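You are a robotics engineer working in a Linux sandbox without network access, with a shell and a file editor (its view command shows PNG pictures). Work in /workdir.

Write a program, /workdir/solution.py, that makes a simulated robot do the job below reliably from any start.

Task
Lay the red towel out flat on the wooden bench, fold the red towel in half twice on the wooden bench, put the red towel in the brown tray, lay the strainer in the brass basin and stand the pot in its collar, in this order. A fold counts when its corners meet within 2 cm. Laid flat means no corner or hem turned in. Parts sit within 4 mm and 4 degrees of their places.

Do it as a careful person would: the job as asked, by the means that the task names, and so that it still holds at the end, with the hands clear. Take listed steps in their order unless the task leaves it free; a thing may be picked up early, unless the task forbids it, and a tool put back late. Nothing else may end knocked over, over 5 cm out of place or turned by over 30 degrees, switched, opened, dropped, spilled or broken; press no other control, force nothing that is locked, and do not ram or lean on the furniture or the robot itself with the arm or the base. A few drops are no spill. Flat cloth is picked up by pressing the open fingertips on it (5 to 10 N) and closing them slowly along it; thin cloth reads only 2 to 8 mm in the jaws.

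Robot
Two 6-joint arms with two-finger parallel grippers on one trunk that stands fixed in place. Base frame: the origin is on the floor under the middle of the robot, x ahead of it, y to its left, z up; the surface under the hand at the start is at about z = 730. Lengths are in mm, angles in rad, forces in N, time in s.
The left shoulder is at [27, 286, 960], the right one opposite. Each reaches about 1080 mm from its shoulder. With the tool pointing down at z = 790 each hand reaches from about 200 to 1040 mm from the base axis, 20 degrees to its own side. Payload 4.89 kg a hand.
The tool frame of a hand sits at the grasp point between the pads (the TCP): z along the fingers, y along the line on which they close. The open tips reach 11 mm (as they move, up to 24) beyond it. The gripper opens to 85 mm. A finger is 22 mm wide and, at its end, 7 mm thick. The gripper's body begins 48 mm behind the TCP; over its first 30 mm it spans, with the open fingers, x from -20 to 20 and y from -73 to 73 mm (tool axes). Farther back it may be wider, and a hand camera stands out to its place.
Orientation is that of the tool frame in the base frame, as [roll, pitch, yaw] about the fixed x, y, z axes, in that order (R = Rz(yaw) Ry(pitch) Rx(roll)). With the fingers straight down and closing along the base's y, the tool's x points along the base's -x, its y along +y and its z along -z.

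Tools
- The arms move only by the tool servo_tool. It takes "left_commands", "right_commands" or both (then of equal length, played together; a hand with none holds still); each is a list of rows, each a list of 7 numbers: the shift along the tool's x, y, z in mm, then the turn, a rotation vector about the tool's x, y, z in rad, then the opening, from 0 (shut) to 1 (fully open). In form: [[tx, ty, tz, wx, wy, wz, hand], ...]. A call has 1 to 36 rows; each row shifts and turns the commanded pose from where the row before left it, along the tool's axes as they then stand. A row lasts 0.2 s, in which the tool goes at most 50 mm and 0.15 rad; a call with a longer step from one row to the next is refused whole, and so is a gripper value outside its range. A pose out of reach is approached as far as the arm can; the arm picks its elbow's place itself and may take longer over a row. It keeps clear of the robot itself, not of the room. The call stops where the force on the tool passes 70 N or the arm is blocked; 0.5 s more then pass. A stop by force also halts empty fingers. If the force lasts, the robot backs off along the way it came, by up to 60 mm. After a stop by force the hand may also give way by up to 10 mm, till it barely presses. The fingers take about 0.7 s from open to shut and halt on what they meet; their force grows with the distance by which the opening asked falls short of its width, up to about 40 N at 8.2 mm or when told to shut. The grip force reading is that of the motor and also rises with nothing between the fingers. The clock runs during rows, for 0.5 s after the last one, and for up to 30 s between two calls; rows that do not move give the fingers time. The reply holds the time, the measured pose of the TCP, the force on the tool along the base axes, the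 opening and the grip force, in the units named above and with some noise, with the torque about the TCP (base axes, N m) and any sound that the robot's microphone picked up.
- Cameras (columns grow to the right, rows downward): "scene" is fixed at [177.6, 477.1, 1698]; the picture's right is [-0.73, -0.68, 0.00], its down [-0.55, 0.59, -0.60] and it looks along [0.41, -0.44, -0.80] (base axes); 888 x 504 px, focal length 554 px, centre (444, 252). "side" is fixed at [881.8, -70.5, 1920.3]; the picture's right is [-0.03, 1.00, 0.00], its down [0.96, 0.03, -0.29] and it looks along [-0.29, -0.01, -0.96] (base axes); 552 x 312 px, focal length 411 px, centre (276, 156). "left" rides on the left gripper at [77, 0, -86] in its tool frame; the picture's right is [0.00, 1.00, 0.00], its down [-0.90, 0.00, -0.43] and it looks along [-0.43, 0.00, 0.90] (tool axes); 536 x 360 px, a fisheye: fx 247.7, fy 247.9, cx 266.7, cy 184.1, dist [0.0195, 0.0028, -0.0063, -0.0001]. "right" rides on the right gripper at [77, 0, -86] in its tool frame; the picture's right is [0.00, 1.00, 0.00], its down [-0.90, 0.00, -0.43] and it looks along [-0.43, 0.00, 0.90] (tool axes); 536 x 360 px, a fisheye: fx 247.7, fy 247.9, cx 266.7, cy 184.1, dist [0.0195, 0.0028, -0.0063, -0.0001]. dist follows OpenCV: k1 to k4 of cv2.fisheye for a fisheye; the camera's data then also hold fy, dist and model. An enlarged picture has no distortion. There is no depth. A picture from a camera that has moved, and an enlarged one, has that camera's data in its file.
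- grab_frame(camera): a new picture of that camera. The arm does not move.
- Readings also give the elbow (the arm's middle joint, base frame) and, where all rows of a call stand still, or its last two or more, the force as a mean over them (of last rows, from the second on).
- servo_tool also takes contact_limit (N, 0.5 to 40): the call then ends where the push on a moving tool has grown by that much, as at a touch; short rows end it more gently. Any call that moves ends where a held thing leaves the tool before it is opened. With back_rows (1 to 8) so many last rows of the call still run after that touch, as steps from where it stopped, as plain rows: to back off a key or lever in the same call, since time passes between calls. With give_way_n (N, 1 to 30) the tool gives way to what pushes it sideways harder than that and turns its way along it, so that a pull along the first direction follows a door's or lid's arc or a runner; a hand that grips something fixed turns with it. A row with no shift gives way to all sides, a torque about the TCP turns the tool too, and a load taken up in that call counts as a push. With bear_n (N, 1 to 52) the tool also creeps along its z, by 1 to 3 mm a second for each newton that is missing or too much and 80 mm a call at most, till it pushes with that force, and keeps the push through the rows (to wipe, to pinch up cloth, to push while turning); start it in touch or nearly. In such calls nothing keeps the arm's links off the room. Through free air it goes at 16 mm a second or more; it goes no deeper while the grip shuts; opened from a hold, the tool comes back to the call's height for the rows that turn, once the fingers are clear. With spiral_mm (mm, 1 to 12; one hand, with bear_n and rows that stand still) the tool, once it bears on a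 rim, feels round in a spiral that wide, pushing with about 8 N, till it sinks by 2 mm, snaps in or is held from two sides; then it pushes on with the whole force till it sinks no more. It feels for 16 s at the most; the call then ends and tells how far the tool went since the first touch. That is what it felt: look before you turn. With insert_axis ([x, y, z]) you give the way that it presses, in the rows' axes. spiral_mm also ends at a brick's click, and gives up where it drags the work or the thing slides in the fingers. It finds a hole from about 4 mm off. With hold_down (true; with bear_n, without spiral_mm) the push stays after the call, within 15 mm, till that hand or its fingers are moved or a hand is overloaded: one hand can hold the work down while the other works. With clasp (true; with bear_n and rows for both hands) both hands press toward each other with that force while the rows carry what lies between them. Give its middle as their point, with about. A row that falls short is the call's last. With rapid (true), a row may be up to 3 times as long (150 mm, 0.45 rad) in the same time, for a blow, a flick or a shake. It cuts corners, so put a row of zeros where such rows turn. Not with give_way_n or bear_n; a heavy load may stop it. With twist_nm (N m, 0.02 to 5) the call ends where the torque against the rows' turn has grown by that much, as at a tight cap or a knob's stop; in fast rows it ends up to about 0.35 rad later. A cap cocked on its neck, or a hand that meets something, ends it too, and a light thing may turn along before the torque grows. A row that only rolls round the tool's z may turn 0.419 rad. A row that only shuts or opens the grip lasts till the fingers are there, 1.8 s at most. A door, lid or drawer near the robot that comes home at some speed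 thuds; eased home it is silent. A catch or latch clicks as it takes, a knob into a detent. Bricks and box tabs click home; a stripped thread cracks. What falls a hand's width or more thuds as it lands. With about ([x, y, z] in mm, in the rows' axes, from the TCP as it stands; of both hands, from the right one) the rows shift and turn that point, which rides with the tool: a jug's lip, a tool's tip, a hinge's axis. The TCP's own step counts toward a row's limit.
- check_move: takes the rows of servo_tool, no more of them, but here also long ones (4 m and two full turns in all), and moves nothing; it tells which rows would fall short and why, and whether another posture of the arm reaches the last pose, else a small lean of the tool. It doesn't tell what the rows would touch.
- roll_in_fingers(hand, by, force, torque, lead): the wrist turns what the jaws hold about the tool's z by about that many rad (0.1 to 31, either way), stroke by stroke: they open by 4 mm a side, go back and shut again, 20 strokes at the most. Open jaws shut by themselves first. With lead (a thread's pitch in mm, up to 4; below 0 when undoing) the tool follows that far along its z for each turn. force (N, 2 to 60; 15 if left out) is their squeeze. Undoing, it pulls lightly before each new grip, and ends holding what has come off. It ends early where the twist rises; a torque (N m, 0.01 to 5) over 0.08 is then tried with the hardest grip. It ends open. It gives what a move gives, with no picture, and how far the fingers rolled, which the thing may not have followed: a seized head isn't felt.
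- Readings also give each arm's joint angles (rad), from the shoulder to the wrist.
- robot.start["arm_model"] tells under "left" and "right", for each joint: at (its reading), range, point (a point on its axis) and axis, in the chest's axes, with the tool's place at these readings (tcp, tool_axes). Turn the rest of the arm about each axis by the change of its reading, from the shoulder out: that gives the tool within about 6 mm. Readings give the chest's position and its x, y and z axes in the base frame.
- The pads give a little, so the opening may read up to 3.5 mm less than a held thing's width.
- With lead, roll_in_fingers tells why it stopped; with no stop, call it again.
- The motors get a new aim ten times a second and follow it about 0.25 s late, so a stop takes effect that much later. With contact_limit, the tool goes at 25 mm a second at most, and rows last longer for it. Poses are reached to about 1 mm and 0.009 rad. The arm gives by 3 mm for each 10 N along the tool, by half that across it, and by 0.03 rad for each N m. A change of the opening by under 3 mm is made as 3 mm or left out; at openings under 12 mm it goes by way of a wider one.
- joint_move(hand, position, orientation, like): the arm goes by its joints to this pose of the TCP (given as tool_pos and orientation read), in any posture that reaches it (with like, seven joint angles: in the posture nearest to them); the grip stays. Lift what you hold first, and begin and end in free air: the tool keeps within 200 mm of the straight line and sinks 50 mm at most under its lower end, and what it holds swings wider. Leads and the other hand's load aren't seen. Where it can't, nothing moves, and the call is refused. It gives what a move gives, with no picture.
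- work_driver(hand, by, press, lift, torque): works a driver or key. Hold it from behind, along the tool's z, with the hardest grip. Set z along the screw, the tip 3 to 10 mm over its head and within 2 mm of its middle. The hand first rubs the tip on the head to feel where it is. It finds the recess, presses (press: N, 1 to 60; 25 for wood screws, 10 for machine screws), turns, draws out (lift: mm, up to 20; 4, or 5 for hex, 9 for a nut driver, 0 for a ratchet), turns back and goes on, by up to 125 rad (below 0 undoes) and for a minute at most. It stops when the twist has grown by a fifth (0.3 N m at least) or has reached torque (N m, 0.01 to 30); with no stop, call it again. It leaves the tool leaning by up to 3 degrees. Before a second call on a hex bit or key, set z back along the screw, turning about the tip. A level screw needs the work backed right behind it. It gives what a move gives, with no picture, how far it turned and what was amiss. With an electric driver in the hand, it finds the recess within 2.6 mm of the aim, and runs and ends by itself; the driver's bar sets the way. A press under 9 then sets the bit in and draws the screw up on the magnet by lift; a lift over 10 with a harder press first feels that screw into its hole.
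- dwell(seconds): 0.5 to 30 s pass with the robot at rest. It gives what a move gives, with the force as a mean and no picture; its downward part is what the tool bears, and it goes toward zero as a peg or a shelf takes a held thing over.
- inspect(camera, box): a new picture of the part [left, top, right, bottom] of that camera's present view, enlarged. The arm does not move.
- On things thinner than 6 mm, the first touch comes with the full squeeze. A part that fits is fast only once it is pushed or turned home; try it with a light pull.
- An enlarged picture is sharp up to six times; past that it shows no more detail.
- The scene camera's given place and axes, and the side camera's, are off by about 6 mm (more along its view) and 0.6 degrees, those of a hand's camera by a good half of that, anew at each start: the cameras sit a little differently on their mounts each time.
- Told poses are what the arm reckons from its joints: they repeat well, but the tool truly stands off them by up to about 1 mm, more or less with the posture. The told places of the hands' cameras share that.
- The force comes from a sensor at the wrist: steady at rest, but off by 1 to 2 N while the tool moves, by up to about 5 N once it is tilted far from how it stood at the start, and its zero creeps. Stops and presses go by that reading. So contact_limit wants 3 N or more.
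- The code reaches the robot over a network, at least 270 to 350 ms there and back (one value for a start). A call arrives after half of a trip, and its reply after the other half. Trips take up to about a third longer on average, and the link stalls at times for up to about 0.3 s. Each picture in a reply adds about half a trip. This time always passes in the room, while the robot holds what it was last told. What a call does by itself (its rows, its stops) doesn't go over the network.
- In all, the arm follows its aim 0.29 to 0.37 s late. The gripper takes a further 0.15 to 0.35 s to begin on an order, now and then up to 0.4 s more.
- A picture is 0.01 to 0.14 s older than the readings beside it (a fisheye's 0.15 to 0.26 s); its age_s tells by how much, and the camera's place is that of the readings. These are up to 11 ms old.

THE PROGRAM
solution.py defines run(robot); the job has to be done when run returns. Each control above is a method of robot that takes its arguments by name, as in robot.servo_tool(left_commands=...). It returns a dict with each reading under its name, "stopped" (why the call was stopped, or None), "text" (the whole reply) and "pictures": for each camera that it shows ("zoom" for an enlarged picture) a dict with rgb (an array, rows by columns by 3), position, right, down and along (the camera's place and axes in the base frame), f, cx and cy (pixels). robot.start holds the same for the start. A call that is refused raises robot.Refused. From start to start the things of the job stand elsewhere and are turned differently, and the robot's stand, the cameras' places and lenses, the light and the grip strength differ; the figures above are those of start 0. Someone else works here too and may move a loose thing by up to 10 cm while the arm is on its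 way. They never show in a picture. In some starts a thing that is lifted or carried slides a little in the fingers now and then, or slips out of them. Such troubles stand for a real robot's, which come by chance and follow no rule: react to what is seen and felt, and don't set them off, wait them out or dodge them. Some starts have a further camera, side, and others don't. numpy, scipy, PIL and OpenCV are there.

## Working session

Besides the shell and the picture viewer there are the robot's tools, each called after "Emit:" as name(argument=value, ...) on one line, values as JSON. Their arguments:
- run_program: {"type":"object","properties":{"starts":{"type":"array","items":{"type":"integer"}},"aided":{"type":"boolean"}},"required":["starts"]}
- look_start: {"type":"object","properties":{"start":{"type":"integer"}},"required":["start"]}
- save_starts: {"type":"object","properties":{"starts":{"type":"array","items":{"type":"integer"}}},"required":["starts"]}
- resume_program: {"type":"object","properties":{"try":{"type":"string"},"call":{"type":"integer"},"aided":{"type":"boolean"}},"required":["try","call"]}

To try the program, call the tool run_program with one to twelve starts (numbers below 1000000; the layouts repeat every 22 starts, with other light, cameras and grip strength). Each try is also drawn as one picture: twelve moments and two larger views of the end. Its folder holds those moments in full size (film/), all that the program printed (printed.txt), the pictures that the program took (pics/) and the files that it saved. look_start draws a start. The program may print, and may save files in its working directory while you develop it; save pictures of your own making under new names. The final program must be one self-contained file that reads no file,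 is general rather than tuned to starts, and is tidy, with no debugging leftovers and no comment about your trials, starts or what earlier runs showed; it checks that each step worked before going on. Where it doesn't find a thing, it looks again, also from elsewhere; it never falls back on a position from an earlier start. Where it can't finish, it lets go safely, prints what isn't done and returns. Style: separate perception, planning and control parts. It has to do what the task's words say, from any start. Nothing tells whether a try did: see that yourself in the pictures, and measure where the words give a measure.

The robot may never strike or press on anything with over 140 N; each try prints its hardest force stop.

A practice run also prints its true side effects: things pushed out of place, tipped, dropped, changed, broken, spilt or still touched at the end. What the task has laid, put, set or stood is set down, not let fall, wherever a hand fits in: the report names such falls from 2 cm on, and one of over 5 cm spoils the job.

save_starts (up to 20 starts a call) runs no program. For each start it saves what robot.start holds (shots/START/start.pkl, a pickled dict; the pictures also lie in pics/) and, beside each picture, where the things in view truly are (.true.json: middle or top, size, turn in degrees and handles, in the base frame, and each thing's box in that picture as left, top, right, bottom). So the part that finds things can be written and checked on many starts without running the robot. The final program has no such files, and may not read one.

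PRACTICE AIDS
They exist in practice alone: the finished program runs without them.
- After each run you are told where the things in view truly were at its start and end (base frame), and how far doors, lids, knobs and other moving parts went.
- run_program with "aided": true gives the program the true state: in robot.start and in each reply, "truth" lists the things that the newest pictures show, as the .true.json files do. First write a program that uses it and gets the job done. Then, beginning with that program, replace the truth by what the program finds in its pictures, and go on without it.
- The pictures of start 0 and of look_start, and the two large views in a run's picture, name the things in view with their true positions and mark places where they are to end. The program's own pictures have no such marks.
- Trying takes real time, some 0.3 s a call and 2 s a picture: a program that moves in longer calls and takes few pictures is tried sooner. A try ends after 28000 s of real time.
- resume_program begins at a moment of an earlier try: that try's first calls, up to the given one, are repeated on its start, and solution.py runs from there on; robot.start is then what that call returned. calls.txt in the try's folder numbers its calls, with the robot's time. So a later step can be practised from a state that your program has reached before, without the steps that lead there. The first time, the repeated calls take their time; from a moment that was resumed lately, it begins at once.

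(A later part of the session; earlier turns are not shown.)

View /workdir/dev/m.png

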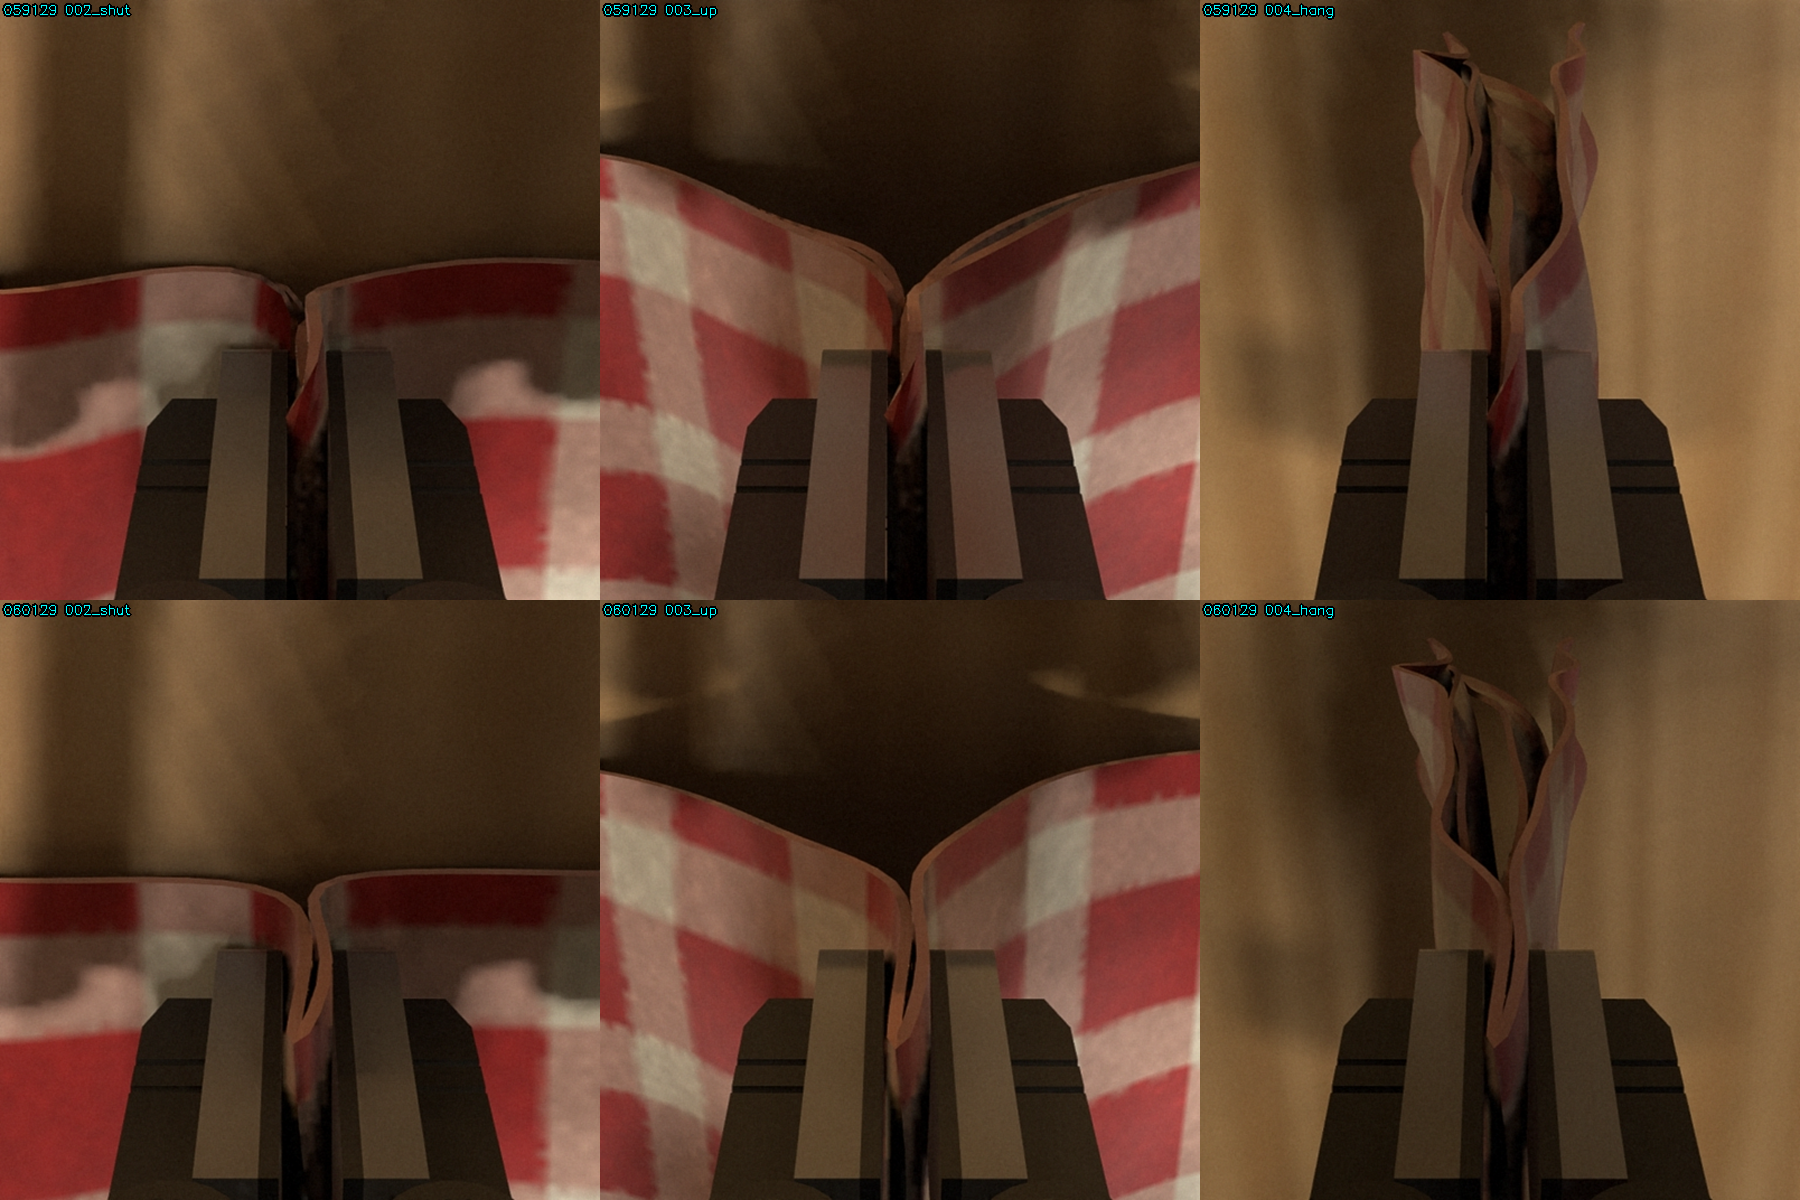

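```bash
cd /workdir && wc -l src/* && cat src/10_geometry* src/20_maps* src/21_bench*
```

```text
  118 src/10_geometry.py
  101 src/20_maps.py
   49 src/21_bench.py
  228 src/22_towel.py
  168 src/24_brass.py
   86 src/30_reach.py
  270 src/32_cloth.py
   85 src/34_stack.py
   98 src/40_control.py
   31 src/42_eyes.py
   47 src/44_scene.py
  195 src/50_towel.py
  153 src/60_brass.py
    9 src/70_run.py
 1638 total
"""Lay the towel flat, fold it twice, put it in the tray, then stack the basin, strainer and pot.

The parts, in order: geometry, perception, planning, control, the job.
Lengths are in mm and angles in rad; a height named h is counted from the bench top.
"""
from dataclasses import dataclass, replace
from functools import partial
from itertools import combinations, permutations, product

import cv2
import numpy as np
from scipy import ndimage, optimize
from scipy.spatial.transform import Rotation

BENCH_Z = 730.0
BENCH_SIZE = np.array([820.0, 1220.0])
LONG, SHORT = 400.0, 300.0

HANDS = ('left', 'right')
SIDE = {'left': 1, 'right': -1}
OTHER = {'left': 'right', 'right': 'left'}
FULL_GAP = 85.0
CAMERA_IN_TOOL = np.array([77.0, 0.0, -86.0])
TOOL_DOWN = np.diag([-1.0, 1.0, -1.0])


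class Trouble(Exception):
    """A step did not go as planned."""


# ---------------------------------------------------------------------------
# Geometry
# ---------------------------------------------------------------------------

def unit(v):
    v = np.asarray(v, float)
    return v / np.maximum(np.linalg.norm(v, axis=-1, keepdims=True), 1e-9)


def dist(a, b):
    return float(np.linalg.norm(np.subtract(a, b)))


def perp(v):
    return np.array([-v[1], v[0]])


def heading(v):
    return float(np.arctan2(v[1], v[0]))


def direction(angle):
    return np.stack([np.cos(angle), np.sin(angle)], -1)


def wrap(angle, period=2 * np.pi):
    return (angle + period / 2) % period - period / 2


def facing(v, toward):
    """v or its opposite, whichever agrees with toward."""
    return v if v @ toward >= 0 else -v


def swing(lean):
    """The rotation that swings a hanging axis toward the level vector lean, by its length."""
    return Rotation.from_rotvec([lean[1], -lean[0], 0]).as_matrix()


def tip_length(gap):
    """How far the fingertips reach beyond the tool's centre point at this opening."""
    return float(np.interp(gap, [20, 30, 40, 50, 60, 70, 85], [24, 23.2, 22.3, 20.8, 18.7, 16.1, 10.8]))


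@dataclass(frozen=True)
class Pose:
    """A hand, placed by the point between its fingertips. At yaw 0 it closes along y."""
    xy: np.ndarray
    h: float
    yaw: float = 0.0
    lean: tuple = (0.0, 0.0)
    gap: float = FULL_GAP
    squeeze: bool = False

    def but(self, **changes):
        return replace(self, **changes)

    def vector(self):
        return np.array([*self.xy, self.h, self.yaw, *self.lean, self.gap], float)

    def toward(self, goal, share):
        v = self.vector() + share * (goal.vector() - self.vector())
        return Pose(v[:2], v[2], v[3], v[4:6], v[6], goal.squeeze)

    def axes(self):
        return swing(self.lean) @ Rotation.from_euler('z', self.yaw).as_matrix() @ TOOL_DOWN

    def with_axes(self, axes):
        lean = unit(axes[:2, 2]) * np.arccos(np.clip(-axes[2, 2], -1, 1))
        yaw = heading((swing(-lean) @ axes @ TOOL_DOWN)[:2, 0])
        return self.but(yaw=self.yaw + wrap(yaw - self.yaw), lean=lean)

    def tipped(self, lean):
        return self.with_axes(swing(lean) @ self.axes())

    def shifted(self, by):
        return self.but(xy=self.xy + by[:2], h=self.h + by[2])

    def backed(self, by):
        return self.shifted(-by * self.axes()[:, 2])

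    def tcp(self):
        return np.array([*self.xy, BENCH_Z + self.h]) - tip_length(self.gap) * self.axes()[:, 2]

    def camera(self):
        return self.tcp() + self.axes() @ CAMERA_IN_TOOL


# ---------------------------------------------------------------------------
# Perception: pictures and maps
# ---------------------------------------------------------------------------

def project(picture, points):
    """Column and row of base-frame points in a picture."""
    ray = np.asarray(points, float) - picture['position']
    x, y, z = (ray @ picture[axis] for axis in ('right', 'down', 'along'))
    if picture.get('model') == 'fisheye':
        radius = np.hypot(x, y) + 1e-9
        angle = np.arctan2(radius, z)
        scale = angle * np.polyval([*picture['dist'][::-1], 1], np.minimum(angle, 1.5) ** 2) / radius
    else:
        scale = 1 / np.maximum(z, 1e-3)
    return np.stack([picture['cx'] + picture['f'] * scale * x,
                     picture['cy'] + picture.get('fy', picture['f']) * scale * y], -1)


def remounted(picture, mount):
    """The picture with its camera shifted and turned, both in the camera's own axes."""
    axes = np.array([picture['right'], picture['down'], picture['along']]).T
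    right, down, along = (axes @ Rotation.from_rotvec(mount[3:]).as_matrix()).T
    return dict(picture, position=picture['position'] + axes @ mount[:3], right=right, down=down, along=along)


def clear_of_fingers(picture, pose):
    """The pixels of a hand camera's picture that its own gripper does not hide."""
    clear = np.ones(picture['rgb'].shape[:2], np.uint8)
    pad, tip = pose.gap / 2, tip_length(pose.gap)
    for box in (((-14, pad - 3, tip + 3), (14, pad + 11, tip - 22)),
                ((-16, pad - 3, tip - 16), (16, pad + 20, tip - 45)),
                ((-23, pad - 9, tip - 38), (23, pad + 36, -45)),
                ((-23, 0, -45), (23, 75, -60))):
        points = np.stack(np.meshgrid(*np.linspace(*box, 4).T), -1).reshape(-1, 3)
        for side in (1, -1):
            pixels = project(picture, pose.tcp() + points * [1, side, 1] @ pose.axes().T)
            cv2.fillConvexPoly(clear, cv2.convexHull(np.clip(pixels, -2e4, 2e4).astype(np.int32)), 0)
    return clear


def sees(picture, pixels):
    clear = picture.get('clear', np.ones(picture['rgb'].shape[:2], np.uint8))
    return ndimage.map_coordinates(clear, np.moveaxis(pixels[..., ::-1], -1, 0), order=0) > 0


def circle(xy, radius, h=0.0, count=16):
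    return at_height(xy + radius * direction(np.linspace(0, 2 * np.pi, count, endpoint=False)), h)


def at_height(xy, h):
    xy = np.asarray(xy, float)
    return np.concatenate([xy, np.full_like(xy[..., :1], BENCH_Z + h)], -1)


def colour_layers(rgb, blur=1.0):
    """Brightness, redness and yellowness as logarithms, so that the light only shifts them."""
    log = np.log(cv2.GaussianBlur(rgb.astype(np.float32), (0, 0), blur) + 4)
    return log[..., 1], log[..., 0] - log[..., 1], log[..., 1] - log[..., 2]


class Map:
    """A picture redrawn as a level plane at height h: rows run along x, columns along y."""

    def __init__(self, picture, low, high, res=1.0, h=2.0):
        self.low, self.res = np.array(low, float), res
        self.xy = np.stack(np.meshgrid(*(np.arange(a, b, res) for a, b in zip(low, high)), indexing='ij'), -1)
        pixel = project(picture, at_height(self.xy, h)).astype(np.float32)
        self.seen = sees(picture, pixel)
        self.rgb = cv2.remap(picture['rgb'], pixel, None, cv2.INTER_LINEAR, borderMode=cv2.BORDER_REPLICATE)
        self.light, self.red, self.yellow = colour_layers(self.rgb)

    def place(self, cell):
        return self.low + np.asarray(cell, float) * self.res

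    def sample(self, layer, xy):
        cell = np.moveaxis((np.asarray(xy) - self.low) / self.res, -1, 0)
        return ndimage.map_coordinates(layer, cell, order=1, mode='nearest')

    def morph(self, mask, operation, radius):
        size = 2 * int(round(radius / self.res)) + 1
        disc = cv2.getStructuringElement(cv2.MORPH_ELLIPSE, (size, size))
        return cv2.morphologyEx(mask.astype(np.uint8), operation, disc) > 0

    def blur(self, layer, radius):
        return cv2.GaussianBlur(layer.astype(np.float32), (0, 0), radius / self.res)

    def wood(self):
        """Brightness, redness and yellowness of the bench top, which fills most of the map."""
        bare = self.seen & (self.yellow > np.percentile(self.yellow[self.seen], 75) - 0.1)
        return [np.median(layer[bare]) for layer in (self.light, self.red, self.yellow)]

    def best_match(self, mask, clearance):
        """How well, up to 1, and where a shape fits the mask. clearance tells how far points are outside it."""
        steps = np.arange(-200, 201, self.res)
        outside = clearance(np.stack(np.meshgrid(steps, steps, indexing='ij'), -1))
        body, rim, round_it = outside < 0, abs(outside + 6) < 6, abs(outside - 7) < 6
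        kernel = 0.25 * body / body.sum() + 0.25 * rim / rim.sum() - 0.5 * round_it / round_it.sum()
        score = cv2.filter2D((2 * mask.astype(np.float32) - 1) * self.seen, -1, kernel, borderType=cv2.BORDER_CONSTANT)
        return score.max(), self.place(np.unravel_index(np.argmax(score), score.shape))


# ---------------------------------------------------------------------------
# Perception: the bench and the tray
# ---------------------------------------------------------------------------

@dataclass
class Bench:
    low: np.ndarray
    high: np.ndarray


def find_bench(picture):
    """The bench by its near left corner: wood within it, floor beyond. None if that is not in view."""
    view = Map(picture, picture['position'][:2] - 400, picture['position'][:2] + 400, res=4.0, h=0.0)
    warmth = view.red + view.yellow + 0.3 * view.light
    levels = np.percentile(warmth[view.seen], [15, 90])
    wood = np.sign(warmth - levels.mean()) * view.seen
    within = np.cumsum(np.cumsum(wood[::-1], 0)[::-1], 1)
    cell = np.unravel_index(np.argmax(within), within.shape)
    if 2 * within[cell] - wood.sum() < 0.6 * view.seen.sum() or not 5 < min(cell) <= max(cell) < len(wood) - 5:
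        return None
    low = view.place(cell) + [10, -10 - BENCH_SIZE[1]]
    return Bench(low, low + BENCH_SIZE)


@dataclass
class Tray:
    xy: np.ndarray
    yaw: float
    SIZE = np.array([230.0, 290.0])
    RIM = 22.0

    def axes(self):
        return direction(self.yaw + np.array([0, np.pi / 2]))

    def clearance(self, xy):
        """How far these points are outside the tray."""
        return (abs((xy - self.xy) @ self.axes().T) - self.SIZE / 2).max(-1)


def find_tray(picture, bench):
    view = Map(picture, bench.low - 30, bench.high, res=2.0, h=Tray.RIM)
    light, _, yellow = view.wood()
    dark = (light - view.light) + 3 * (yellow - view.yellow) > 0.9
    matches = {yaw: view.best_match(dark, Tray(np.zeros(2), yaw).clearance) for yaw in np.arange(-0.8, 0.8, 0.02)}
    yaw = max(matches, key=lambda yaw: matches[yaw][0])
    score, xy = matches[yaw]
    return Tray(xy, yaw) if score > 0.5 else None
```

```bash
cd /workdir && cat src/22_towel*
```

```text
# ---------------------------------------------------------------------------
# Perception: the towel
# ---------------------------------------------------------------------------

def towel_mask(view, tray):
    """The red checks and the pale stripes round them, or None where there are none."""
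    light, red, yellow = view.wood()
    checks = view.morph(view.seen & (view.red > red + 0.42) & (view.yellow < yellow - 0.17), cv2.MORPH_OPEN, 2)
    stripes = view.morph(checks, cv2.MORPH_CLOSE, 12) & ~checks
    if checks.sum() * view.res ** 2 < 1000 or not stripes.any():
        return None
    unlike_wood = yellow - view.yellow + 0.3 * np.maximum(view.red - red - 0.1, 0)
    mask = (unlike_wood > 0.6 * np.median(unlike_wood[stripes])) & view.seen
    # Glare on the bench and the tray's floor are pale too, but less pink, and the floor is darker than the cloth by it.
    glow, pink = view.light + view.red - light - red, view.red - view.yellow - red + yellow
    cloth_glow = view.blur(glow * checks, 12) / (view.blur(checks, 12) + 1e-6)
    by_pink = view.morph(view.morph(pink > 0.18, cv2.MORPH_CLOSE, 8), cv2.MORPH_DILATE, 3)
    mask &= np.where(tray.clearance(view.xy) < 5, (glow > cloth_glow - 0.14) | (pink > 0.33), (glow > -1.2) & by_pink)
    mask = checks | (mask & view.morph(checks, cv2.MORPH_DILATE, 24))
    mask = view.morph(view.morph(mask, cv2.MORPH_OPEN, 1), cv2.MORPH_CLOSE, 3)
    labels, count = ndimage.label(view.morph(ndimage.binary_fill_holes(mask), cv2.MORPH_OPEN, 2))
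    return labels == 1 + np.argmax(ndimage.sum(checks, labels, range(1, count + 1)))


@dataclass(eq=False)
class Tip:
    """A point of the outline that juts out. hems: how well each of its sides follows the weave."""
    index: int
    xy: np.ndarray
    sides: np.ndarray
    hems: np.ndarray

    @property
    def inward(self):
        return unit(self.sides.sum(0))

    @property
    def angle(self):
        return float(np.arccos(np.clip(self.sides[0] @ self.sides[1], -1, 1)))

    @property
    def cornerness(self):
        return float(self.hems.mean() * np.exp(-((self.angle - np.pi / 2) / 0.45) ** 2))


class Towel:
    """The towel as seen from above. The outline has a point for each mm."""

    def __init__(self, view, mask):
        self.view, self.mask = view, mask
        self.share = mask.sum() * view.res ** 2 / (LONG * SHORT)
        self.middle = view.xy[mask].mean(0)
        self.whole = not (mask & ~ndimage.binary_erosion(view.seen, iterations=3, border_value=1)).any()
        rings = cv2.findContours(mask.astype(np.uint8), cv2.RETR_EXTERNAL, cv2.CHAIN_APPROX_NONE)[0]
        ring = ndimage.gaussian_filter1d(view.place(max(rings, key=len)[:, 0, ::-1]), 1.5, axis=0, mode='wrap')
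        ring = np.vstack([ring, ring[:1]])
        run = np.r_[0, np.cumsum(np.linalg.norm(np.diff(ring, axis=0), axis=1))]
        self.outline = np.stack([np.interp(np.arange(0, run[-1]), run, axis) for axis in ring.T], 1)
        along_x, along_y = np.gradient(view.red)
        slope = (along_x + 1j * along_y) * view.morph(mask, cv2.MORPH_ERODE, 3)
        self.contrast = np.abs(slope) ** 2
        self.weave = self.contrast * np.exp(4j * np.angle(slope))
        self.tips = self.find_tips()

    def follows_weave(self, points, way):
        """1 where the checks at these points run along way or across it, -1 where on the bias."""
        weave = self.view.sample(self.weave, points).sum() / (self.view.sample(self.contrast, points).sum() + 1e-9)
        return float((weave * np.exp(-4j * heading(way))).real)

    def axes(self):
        """The two ways in which the checks run, the one nearer to x first."""
        return direction(np.angle(self.weave.sum()) / 4 + np.array([0, np.pi / 2]))

    def size(self):
        return np.ptp(np.percentile(self.outline @ self.axes().T, [4, 96], axis=0), axis=0)

    def diagonals(self):
        """The ways out to the corners of an oblong outline, by [low or high end] of each of the axes."""
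        return unit(np.array(list(product((-1, 1), repeat=2))) @ self.axes()).reshape(2, 2, 2)

    def corners(self):
        reach = self.diagonals() @ self.outline.T
        weights = np.exp(2 * (reach - reach.max(-1, keepdims=True)))
        return weights @ self.outline / weights.sum(-1, keepdims=True)

    def find_tips(self):
        ring = self.outline @ [1, 1j]
        bend = np.mean([np.angle((np.roll(ring, -k) - ring) * np.conj(ring - np.roll(ring, k))) for k in (12, 28)], 0)
        tips = []
        for index in np.flatnonzero((bend == ndimage.maximum_filter1d(bend, 41, mode='wrap')) & (bend > 0.5)):
            sides, hems = [], []
            for sign in (-1, 1):
                points = self.outline[(index + sign * np.arange(5, 40)) % len(ring)]
                way = unit(points[-8:].mean(0) - points[:8].mean(0))
                sides.append(way)
                hems.append(self.follows_weave(points[:, None] + np.outer(np.arange(4, 18), sign * perp(way)), way))
            tips.append(Tip(index, self.outline[index], np.array(sides), np.array(hems)))
        return tips


class Checks:
    """The grid of checks that fits the towel's upper face; it may bend like a polynomial of this degree."""
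    PITCH = 33.5

    def __init__(self, towel, degree):
        self.towel, view = towel, towel.view
        self.xy, self.red, body, self.inner = (layer[::3, ::3] for layer in (
            view.xy, view.red, *(view.morph(towel.mask, cv2.MORPH_ERODE, rim) for rim in (3, 1 + 7 * degree))))
        self.counts, self.strength = map(np.array, zip(*(self.count(way, degree) for way in towel.axes())))
        redness = np.cos(2 * np.pi * self.counts).min(0)
        checks, stripes = body & (redness > 0.45), body & (redness < -0.45)
        is_red = self.red > (np.median(self.red[checks]) + np.percentile(self.red[stripes], 70)) / 2
        self.sure, self.amiss = checks | stripes, (checks & ~is_red) | (stripes & is_red)

    def count(self, way, degree):
        """The running number of checks along way, and how strongly the picture shows them."""
        inner, turn = self.inner, 2j * np.pi
        red = (self.red - self.red[inner].mean()) * inner
        x, y = np.moveaxis((self.xy - self.towel.middle) / 200, -1, 0)
        warps = np.stack([x ** i * y ** j for i in range(degree + 1) for j in range(degree + 1 - i)][1:], -1)
        count = self.xy @ way / self.PITCH
        wave = ndimage.gaussian_filter(red * np.exp(-turn * count), 5) * inner
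        steps = np.concatenate([(np.roll(wave, 1, axis) * wave.conj())[inner] for axis in (0, 1)])
        terms = np.concatenate([(np.roll(warps, 1, axis) - warps)[inner] for axis in (0, 1)])
        fit = np.linalg.lstsq(terms * abs(steps)[:, None], np.angle(steps) * abs(steps), rcond=None)[0]
        count += warps @ fit / (2 * np.pi)
        wave = red * np.exp(-turn * count)
        ripple = np.angle(ndimage.gaussian_filter(wave, 7) / wave.sum()) if degree > 1 else 0
        return count + (np.angle(wave.sum()) + ripple) / (2 * np.pi), abs(wave.sum()) / abs(red).sum()

    def at(self, xy):
        view = self.towel.view
        return np.array([view.sample(counts, view.low + (xy - view.low) / 3) for counts in self.counts])

    def disorder(self, xy=(0, 0), radius=np.inf):
        """The share of the face, within radius of xy, that breaks the grid: another layer shows there."""
        near = np.linalg.norm(self.xy - xy, axis=-1) < radius
        return self.amiss[near].sum() / (self.sure[near].sum() + 1)


@dataclass
class Flap:
    """A place of the outline beyond which depth mm of cloth are missing: turned in, over or under."""
    xy: np.ndarray
    outward: np.ndarray
    depth: float


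class Sheet:
    """A towel that lies mostly open. Counting its checks tells which part of the cloth each outline point is."""
    CHECKS = np.array([8.82, 12.32])
    HEM_PHASE = np.array([0.28, 0.19])
    SIZE = CHECKS * Checks.PITCH
    CORNERS = SIZE * [[0, 0], [0, 1], [1, 1], [1, 0]]

    def __init__(self, towel):
        self.towel, self.checks = towel, Checks(towel, 3)
        counts = self.checks.at(towel.outline)
        short_first = np.argsort(np.ptp(counts, axis=1))
        self.axes = towel.axes()[short_first]
        self.cloth = Checks.PITCH * np.stack(list(map(self.from_hem, counts[short_first], self.CHECKS, self.HEM_PHASE)), 1)
        self.regular = self.checks.strength.min() > 0.33 and all(np.ptp(self.cloth, axis=0) < self.SIZE + 35)
        self.flaps = self.find_flaps()
        self.missing = sum(flap.depth for flap in self.flaps)
        self.worst = max((flap.depth for flap in self.flaps), default=0.0)

    @staticmethod
    def from_hem(counts, total, phase):
        """The counts from the place where the first hem must be, whichever way round the pattern lies."""
        hems = (np.floor(counts.min()) + np.arange(-5, 4)[:, None] + [phase, -(phase + total) % 1]).reshape(-1, 1)
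        beyond = np.maximum(hems - counts, counts - hems - total)
        on_hem = np.maximum((abs(beyond) < 0.07).sum(1) - 60, 0)
        off_centre = abs(hems[:, 0] + total / 2 - counts.mean())
        return counts - hems[np.argmax(on_hem - (beyond > 0.12).sum(1) - off_centre)]

    def flap_at(self, place):
        """The cloth that is missing between the outline and this place on the towel's rim."""
        nearest = np.argmin(np.linalg.norm(self.cloth - place, axis=1))
        depth = -cv2.pointPolygonTest(self.cloth.astype(np.float32), tuple(map(float, place)), True)
        normal = np.trunc(2.001 * (place / self.SIZE - 0.5))
        outward = unit(max(depth, 0) * unit(place - self.cloth[nearest]) + 6 * normal)
        rounding = np.interp(np.linalg.norm(self.CORNERS - place, axis=1).min(), [0, 25], [5, 0])
        return Flap(self.towel.outline[nearest], outward @ self.axes, depth - rounding)

    def find_flaps(self):
        rim = np.vstack([np.linspace(self.CORNERS[k - 1], self.CORNERS[k], 30, endpoint=False) for k in range(4)])
        flaps = []
        for flap in sorted(map(self.flap_at, rim), key=lambda flap: -flap.depth):
            if flap.depth > 7.5 and all(dist(flap.xy, other.xy) > max(45, other.depth) for other in flaps):
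                flaps.append(flap)
        return flaps

    def flaps_on_top(self):
        """Those that may lie on top: at the far hem, which lands first, only those that break the grid of checks."""
        return [flap for flap in self.flaps
                if flap.outward[0] < 0.3 or self.checks.disorder(flap.xy, flap.depth + 12) > 0.06]


def read_sheet(towel):
    sheet = Sheet(towel) if towel.share > 0.72 else None
    return sheet if sheet and sheet.regular else None


def middle_line(towel, axis):
    """The two ends of the line that has as many checks before it as behind it, along this axis of the towel."""
    counts = Checks(towel, 2).at(towel.outline)
    counts -= np.percentile(counts, [10, 90], axis=1).mean(0)[:, None]
    return towel.outline[[np.argmin(abs(counts[axis]) + (side * counts[1 - axis] < 0)) for side in (-1, 1)]]


def is_folded(towel, times):
    """Whether the towel has the size that so many folds give it, and one even layer on top."""
    excess = np.sort(towel.size()) - sorted([LONG / 2, SHORT / times])
    return all(abs(excess - 5) < 22) and towel.share * 2 ** times > 0.85 and Checks(towel, 1).disorder() < 0.04 * times


def corner_heights(from_left, from_right, parallax):
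    """How high the corners stand, by two views in which each mm of height shifts them by parallax along y."""
    shift = (from_right.corners() - from_left.corners())[..., 1]
    return (shift - shift.min()) / parallax


def find_towel(picture, bench, tray, res=1.0):
    view = Map(picture, bench.low + 3, bench.high - 3, res)
    mask = towel_mask(view, tray) if view.seen.any() else None
    return None if mask is None else Towel(view, mask)
```

```bash
cd /workdir && cat src/30_reach* src/32_cloth*
```

```text
# ---------------------------------------------------------------------------
# Planning: reach
# ---------------------------------------------------------------------------

def arm_base(hand):
    return np.array([60.0, 420.0 * SIDE[hand], 960.0])


def wrist_frame(hand, pose):
    """The wrist as seen from the arm's base, the way the arm points, and the wrist's middle axis."""
    along = pose.axes()[:, 2]
    wrist = pose.tcp() - 242 * along - arm_base(hand)
    out = direction(heading(wrist) + SIDE[hand] * np.arcsin(min(1.0, 134 / np.hypot(*wrist[:2]))))
    return wrist, out, unit(np.cross(along, [*perp(out), 0]))


def wrist_place(hand, pose):
    """How far out and how far up from the shoulder the forearm must end for this pose."""
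    wrist, out, middle_axis = wrist_frame(hand, pose)
    end = wrist - 100 * middle_axis
    return end[:2] @ out, end[2]


def wrist_roll(hand, pose):
    """The angle of the arm's last joint."""
    _, out, middle_axis = wrist_frame(hand, pose)
    x, y, _ = middle_axis @ pose.axes()
    rough = pose.yaw - heading(out)
    return rough + wrap(np.arctan2(-y, -x) - rough)


def stretch(hand, pose):
    return float(np.hypot(*wrist_place(hand, pose)))


def overreach(hand, pose):
    """1 where the pose is too far for the arm, -1 where it is too near, else 0."""
    return int(stretch(hand, pose) > 805) - int(wrist_place(hand, pose)[0] < 170)


def too_far(hand, xy):
    """By how many mm the upright hand falls short of this place on the bench."""
    return max(0.0, stretch(hand, Pose(xy, 0.0)) - 790)


def meets_shelf(pose, bench):
    """Whether the wrist would be as high and as far back as the shelf over the bench."""
    wrist = pose.tcp() - 242 * pose.axes()[:, 2]
    return bench is not None and wrist[2] > BENCH_Z + 610 and wrist[0] > bench.low[0] + 485


def within_reach(hand, pose, bench):
    """The same fingertip place, with the hand leant as little as brings it into reach."""
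    out = unit(pose.xy - arm_base(hand)[:2])
    for _ in range(25):
        excess = int(meets_shelf(pose, bench)) or overreach(hand, pose)
        if not excess:
            break
        pose = pose.tipped(0.05 * excess * out)
    roll = wrist_roll(hand, pose)
    return pose.but(yaw=pose.yaw + np.clip(roll, -2.9, 2.9) - roll)


def easy_yaw(hand, xy):
    """The yaw at which the wrist's last joint is in the middle of its range."""
    out = xy - arm_base(hand)[:2]
    return heading(out) + SIDE[hand] * 134 / np.linalg.norm(out)


def yaw_for(closing, near=0.0):
    """The yaw nearest to near at which the fingers close along this line."""
    return near + wrap(heading(closing) - np.pi / 2 - near, np.pi)


def untwisted(hand, poses):
    """The poses of one grip, all turned by the same half turns, so that the last joint has most room."""
    choices = [[pose.but(yaw=pose.yaw + turns * np.pi) for pose in poses] for turns in range(-2, 3)]
    return min(choices, key=lambda choice: max(abs(wrist_roll(hand, pose)) for pose in choice))


def eye_pose(xy, height, yaw=0.0, slant=0.0, lean=-0.12):
    """A pose whose camera is this high and sees xy that far ahead of straight down, past the fingers."""
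    pose = Pose(np.zeros(2), 0.0, yaw, lean * direction(yaw))
    return pose.shifted(at_height(xy - height * np.tan(slant) * direction(yaw), height) - pose.camera())


# ---------------------------------------------------------------------------
# Planning: the towel
# ---------------------------------------------------------------------------

TRAIL = 0.6
DIAGONAL = 425.0
HANDS_APART = 172.0
GAPS = 32.0, 32.0
PRESS = 16
STEPS = 40


@dataclass
class Leg:
    """A straight move of one or both hands, in rows of at most step mm, and no fewer than rows."""
    goals: dict
    step: float = 44.0
    rows: int = 1


def alter(poses, **changes):
    return {hand: pose.but(**changes) for hand, pose in poses.items()}


@dataclass(frozen=True)
class Pinch:
    """One finger stands on the cloth, bite mm inward of xy; the other sweeps the edge up to it."""
    xy: np.ndarray
    inward: np.ndarray
    bite: float = 42.0
    yaw: float = 0.0

    def turned(self, near):
        return replace(self, yaw=yaw_for(self.inward, near))

    def open(self, h):
        gap = self.bite + 15
        return Pose(self.xy + self.inward * (self.bite - gap / 2), h, self.yaw, gap=gap)

    def shut(self, h):
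        return Pose(self.xy + self.inward * self.bite, h, self.yaw, gap=0.0)


def letting_go(poses):
    """Open the hands a little, without a leaning one's lower finger going down, and draw them back."""
    poses = {hand: pose.but(gap=24.0, h=pose.h + 10 * abs(pose.axes()[2, 1])) for hand, pose in poses.items()}
    return [Leg(poses, rows=3), Leg({hand: pose.backed(70) for hand, pose in poses.items()})]


def work_spot(bench, tray, parts):
    """Where both hands reach the open towel, well to the left of everything else."""
    taken = max(tray.xy[1] + tray.SIZE[1] / 2, *(part.xy[1] + part.radius for part in parts))
    return np.array([max(bench.low[0] + 230, 580), min(max(taken + 290, 40), bench.high[1] - 240)])


def too_far_for_both(ends):
    return min(too_far('left', a.xy) + too_far('right', b.xy) for a, b in permutations(ends))


def best_hem(towel, tips):
    """The two tips most likely to be the ends of one hem, a long one if possible, or None."""
    ends = far_ends(tips)
    axis = ends[1].xy - ends[0].xy
    scores = {}
    for tip, other in permutations(tips, 2):
        a, b = tip.xy, other.xy
        if not 250 < dist(a, b) < 435 or too_far_for_both((tip, other)):
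            continue
        band = np.linspace(a, b, 100)[:, None] + np.outer(np.arange(-25, 26, 2), perp(unit(b - a)))
        weave = towel.follows_weave(band, b - a)
        aside = abs((a - b) @ perp(unit(axis)))
        beside_diagonal = (np.linalg.norm(axis) > DIAGONAL and other in ends and aside > 125
                           and min(dist(a, end.xy) for end in ends) > 200)
        if beside_diagonal or (tip.cornerness > 0.35 and weave > 0.3):
            scores[tip, other] = (tip.cornerness + 0.7 * other.cornerness + 0.5 * weave + 0.5 * beside_diagonal
                                  - abs(dist(a, b) - LONG) / 300)
    return max(scores, key=scores.get, default=None)


def far_ends(tips):
    return max(combinations(tips, 2), key=lambda pair: dist(pair[0].xy, pair[1].xy))


def fetching(towel, scene):
    """A pinch on the towel's face, as far as can be from the tray's rim and from the brass parts."""
    places = towel.view.xy[towel.view.morph(towel.mask, cv2.MORPH_ERODE, 15)]
    room = np.min([abs(scene.tray.clearance(places)), *(part.clearance(places) for part in scene.parts.values())], 0)
    return Pinch(places[np.argmax(np.minimum(room, 70) - places[:, 0] / 100)] - [12, 0], np.array([1.0, 0.0])).turned(-0.5)


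def trail_path(hand, spot):
    """Hang the towel from one hand and draw it out along the bench; its tail is then a corner."""
    way = np.array([0.0, SIDE[hand]])
    top = Pose(spot - 300 * way, 520, 0.0, -way, 0.0)
    return [Leg({hand: top}), Leg({hand: top}, rows=2),
            Leg({hand: top.but(xy=spot - 200 * way, h=440)}, step=30),
            Leg({hand: top.but(xy=spot + 245 * way, h=12, lean=-TRAIL * way)}, step=35)]


class Spread:
    """Hang the towel between both hands, swing it out and lay it down toward the robot."""

    def __init__(self, pinches, spot, middle):
        self.spot = spot
        turned_over = perp(unit(pinches[0].xy + pinches[1].xy - 2 * middle))

        def cost(pair):
            left, right = (pinch.xy for pinch in pair)
            return (right - left) @ (0.2 * turned_over + [0, 1]) + 20 * (too_far('left', left) + too_far('right', right))

        given = dict(zip(HANDS, min(permutations(pinches), key=cost)))
        turn = wrap(np.pi / 2 - heading(given['left'].xy - given['right'].xy))
        self.pinches, self.hanging, self.landing = {}, {}, {}
        for hand, pinch in given.items():
            link = unit(given[OTHER[hand]].xy - pinch.xy)
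            twist = turn + wrap(heading(facing(perp(link), pinch.inward)) - heading(pinch.inward))
            slant = -SIDE[hand] * np.clip(np.arcsin(pinch.inward @ link), 0, 1.0)
            yaw, xy = yaw_for(pinch.inward), spot + [-120, 170 * SIDE[hand]]
            taking, self.hanging[hand], self.landing[hand] = untwisted(hand, [
                Pose(pinch.xy, 0.0, yaw), Pose(xy + [350, 0], 330, yaw + twist, (0.0, 0.8 * slant), 0.0),
                Pose(xy, 0.0, yaw + twist + slant, TRAIL * direction(slant), 0.0)])
            self.pinches[hand] = replace(pinch, yaw=taking.yaw)

    def both(self, poses, x, h, span):
        return {hand: pose.but(xy=self.spot + [x, SIDE[hand] * span / 2], h=h) for hand, pose in poses.items()}

    def raised(self):
        span = dist(*(pinch.shut(0).xy for pinch in self.pinches.values()))
        return Leg(self.both(self.hanging, 60, 340, max(span - 30, 200)))

    def stretched(self):
        return Leg(self.both(self.hanging, 60, 340, 525), step=4)

    def fling(self, span):
        """The legs that get ready, the quick ones that swing the free hem out, and those that lay the held one down."""
        drop = np.clip(LONG * SHORT / (span + 55) - 38, 225, 360)
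        x = 10 - drop / 2
        ready = self.both(self.hanging, x + drop - 195, drop + 70, span)
        return ([Leg(ready), Leg(ready, rows=3)],
                [Leg(self.both(self.hanging, x + drop + ahead, drop + up, span), step)
                 for ahead, up, step in ((-135, 70, 31), (75, 40, 72), (-85, -110, 75))],
                [Leg(self.both(self.landing, x + 25, 22, span), step=30), Leg(self.both(self.landing, x, 10, span), step=20)])


@dataclass
class Stroke:
    """One finger stands on the cloth; the other slides outward and back as the hand opens to these gaps.
    rise is the slope by which it goes more lightly."""
    stand: np.ndarray
    outward: np.ndarray
    gaps: np.ndarray
    rise: float = 0.0

    def ends(self):
        return self.stand + np.outer([0, max(self.gaps)], self.outward)

    def legs(self, hand):
        yaw = yaw_for(self.outward, easy_yaw(hand, self.stand))

        def at(gap, h):
            half = gap / 2 + 7
            lean = max(0.35 / half + half / 4000, self.rise)
            return {hand: Pose(self.stand + self.outward * gap / 2, h + half * lean, yaw, self.outward * lean, gap)}

        return [Leg(at(0, 45), rows=4), Leg(at(0, 12)), Leg(at(0, -1), step=6), *(Leg(at(gap, -1)) for gap in self.gaps),
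                Leg(at(self.gaps[-1], -1)), Leg(at(self.gaps[-1], 45))]


def sweeping(stand, outward, rise=0.0):
    """The stroke that sweeps out a flap that lies on top."""
    return Stroke(stand, outward, np.linspace(14, 76, 10), rise)


def uncurling(corner, outward):
    """The stroke that presses down a corner that stands up, bends it the other way and lays it out again."""
    return Stroke(corner - 49 * outward, outward, np.r_[14:47:6, 46, 46, 40:3:-6, 4, 4, 14:71:8])


def hem_to_turn(sheet):
    """Pinches at the ends of the hem by which an open towel is best laid down anew."""
    corners = list(map(sheet.flap_at, sheet.CORNERS))

    def cost(k):
        ends = corners[k - 1], corners[k]
        return sum(max(end.depth, 27) - end.xy[0] / 25 for end in ends) + 45 * (k % 2 == 0) + 20 * too_far_for_both(ends)

    best = min(range(4), key=cost)
    return [Pinch(end.xy, unit(unit(np.sign(sheet.axes @ (sheet.towel.middle - end.xy)) @ sheet.axes) - 0.3 * end.outward))
            for end in (corners[best - 1], corners[best])]


@dataclass(frozen=True)
class Ridge:
    """Both fingers draw the cloth in alike, so that it rises to a ridge at xy."""
    xy: np.ndarray
    yaw: float
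    gap: float

    def open(self, h):
        return Pose(self.xy, h, self.yaw, gap=self.gap)

    def shut(self, h):
        return Pose(self.xy, h, self.yaw, gap=0.0)


class Fold:
    """Lift the towel by the ends of its middle line till the halves hang together, and trail it down again."""

    def __init__(self, ends, hands, layers):
        along = unit(ends[1] - ends[0])
        places = ends[0] + np.outer([19, max(dist(*ends) - 17, 19 + HANDS_APART)], along)
        self.way, self.layers = facing(perp(along), np.ones(2)), layers
        # Side by side, the hands have their cameras outward.
        self.pinches = {hand: Ridge(xy, yaw_for(self.way, -0.5 * SIDE[hand]), GAPS[layers - 1]) for hand, xy in zip(hands, places)}

    def both(self, ahead, h, lean=0.0):
        return {hand: Pose(pinch.xy + ahead * self.way, h, pinch.yaw, -lean * self.way, 0.0)
                for hand, pinch in self.pinches.items()}

    def legs(self):
        drop, low = ((LONG, SHORT)[self.layers - 1] - GAPS[self.layers - 1]) / 2, 6 + 4 * self.layers
        hem = -drop / 2 - 15
        return [Leg(self.both(0, drop + 40), step=20), Leg(self.both(hem - 125, drop + 30), step=25),
                Leg(self.both(hem - 90, drop + 3, 0.1), step=12), Leg(self.both(hem, drop - 30, 0.4), step=18),
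                Leg(self.both(hem + drop - 20, low + 8, TRAIL), step=16), Leg(self.both(hem + drop, low, TRAIL), step=10)]

    def strain(self):
        return max(stretch(hand, pose) for hand, pose in self.both(0, 0).items())


def ways_to_fold(towel, layers):
    """The ways of halving the towel, the easiest first: its length along y, and the next time its width along x."""
    ends = middle_line(towel, 2 - layers)
    return sorted((Fold(ends, hands, layers) for hands in list(permutations(HANDS))[layers - 1:]), key=Fold.strain)


class Stowing:
    """Lift the folded towel by both ends of its spine, and lay it in the tray with its open side first."""
    BITE = 56.0
    FAR = 1

    def __init__(self, packet):
        open_side, spine = packet.corners()[::self.FAR]
        self.way, self.width = perp(unit(spine[0] - spine[1])), dist(spine.mean(0), open_side.mean(0))
        self.start, self.span = spine.mean(0), max(dist(*spine) - 36, HANDS_APART)
        self.drop = SHORT / 2 - self.BITE + 5
        self.pinches = {hand: Pinch(pose.xy, -self.FAR * self.way, self.BITE, pose.yaw)
                        for hand, pose in self.both(self.start, self.way, 0).items()}

    def both(self, xy, way, h, lean=0.0):
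        return {hand: Pose(xy + side * self.span / 2 * perp(way), h, heading(way) - side * np.pi / 2, lean * way, 0.0)
                for hand, side in SIDE.items()}

    def over(self, tray, ahead, h):
        """The left hand may have to lean to reach the tray; it then comes nearer, so as not to stretch the spine."""
        way = tray.axes()[0]
        poses = self.both(tray.xy + ahead * way + 12 * perp(way), way, h, -0.1)
        left = within_reach('left', poses['left'], None)
        return dict(poses, left=left.but(xy=left.xy + [0, 15 * left.lean[1]]))

    def carried(self, tray):
        drop, start = self.drop, self.start - self.FAR * self.BITE * self.way
        return [Leg(self.both(start, self.way, drop + 95), step=18), Leg(self.over(tray, 0, drop + 95), step=25, rows=3)]

    def laid(self, tray):
        drop, over = self.drop, partial(self.over, tray)
        return [Leg(over(100, drop + 50), step=20), Leg(over(92, drop + 10), step=10), Leg(over(32, drop - 18), step=14),
                Leg(over(72 - drop, 32), step=14), Leg(over(60 - drop, 22), step=8)]
```

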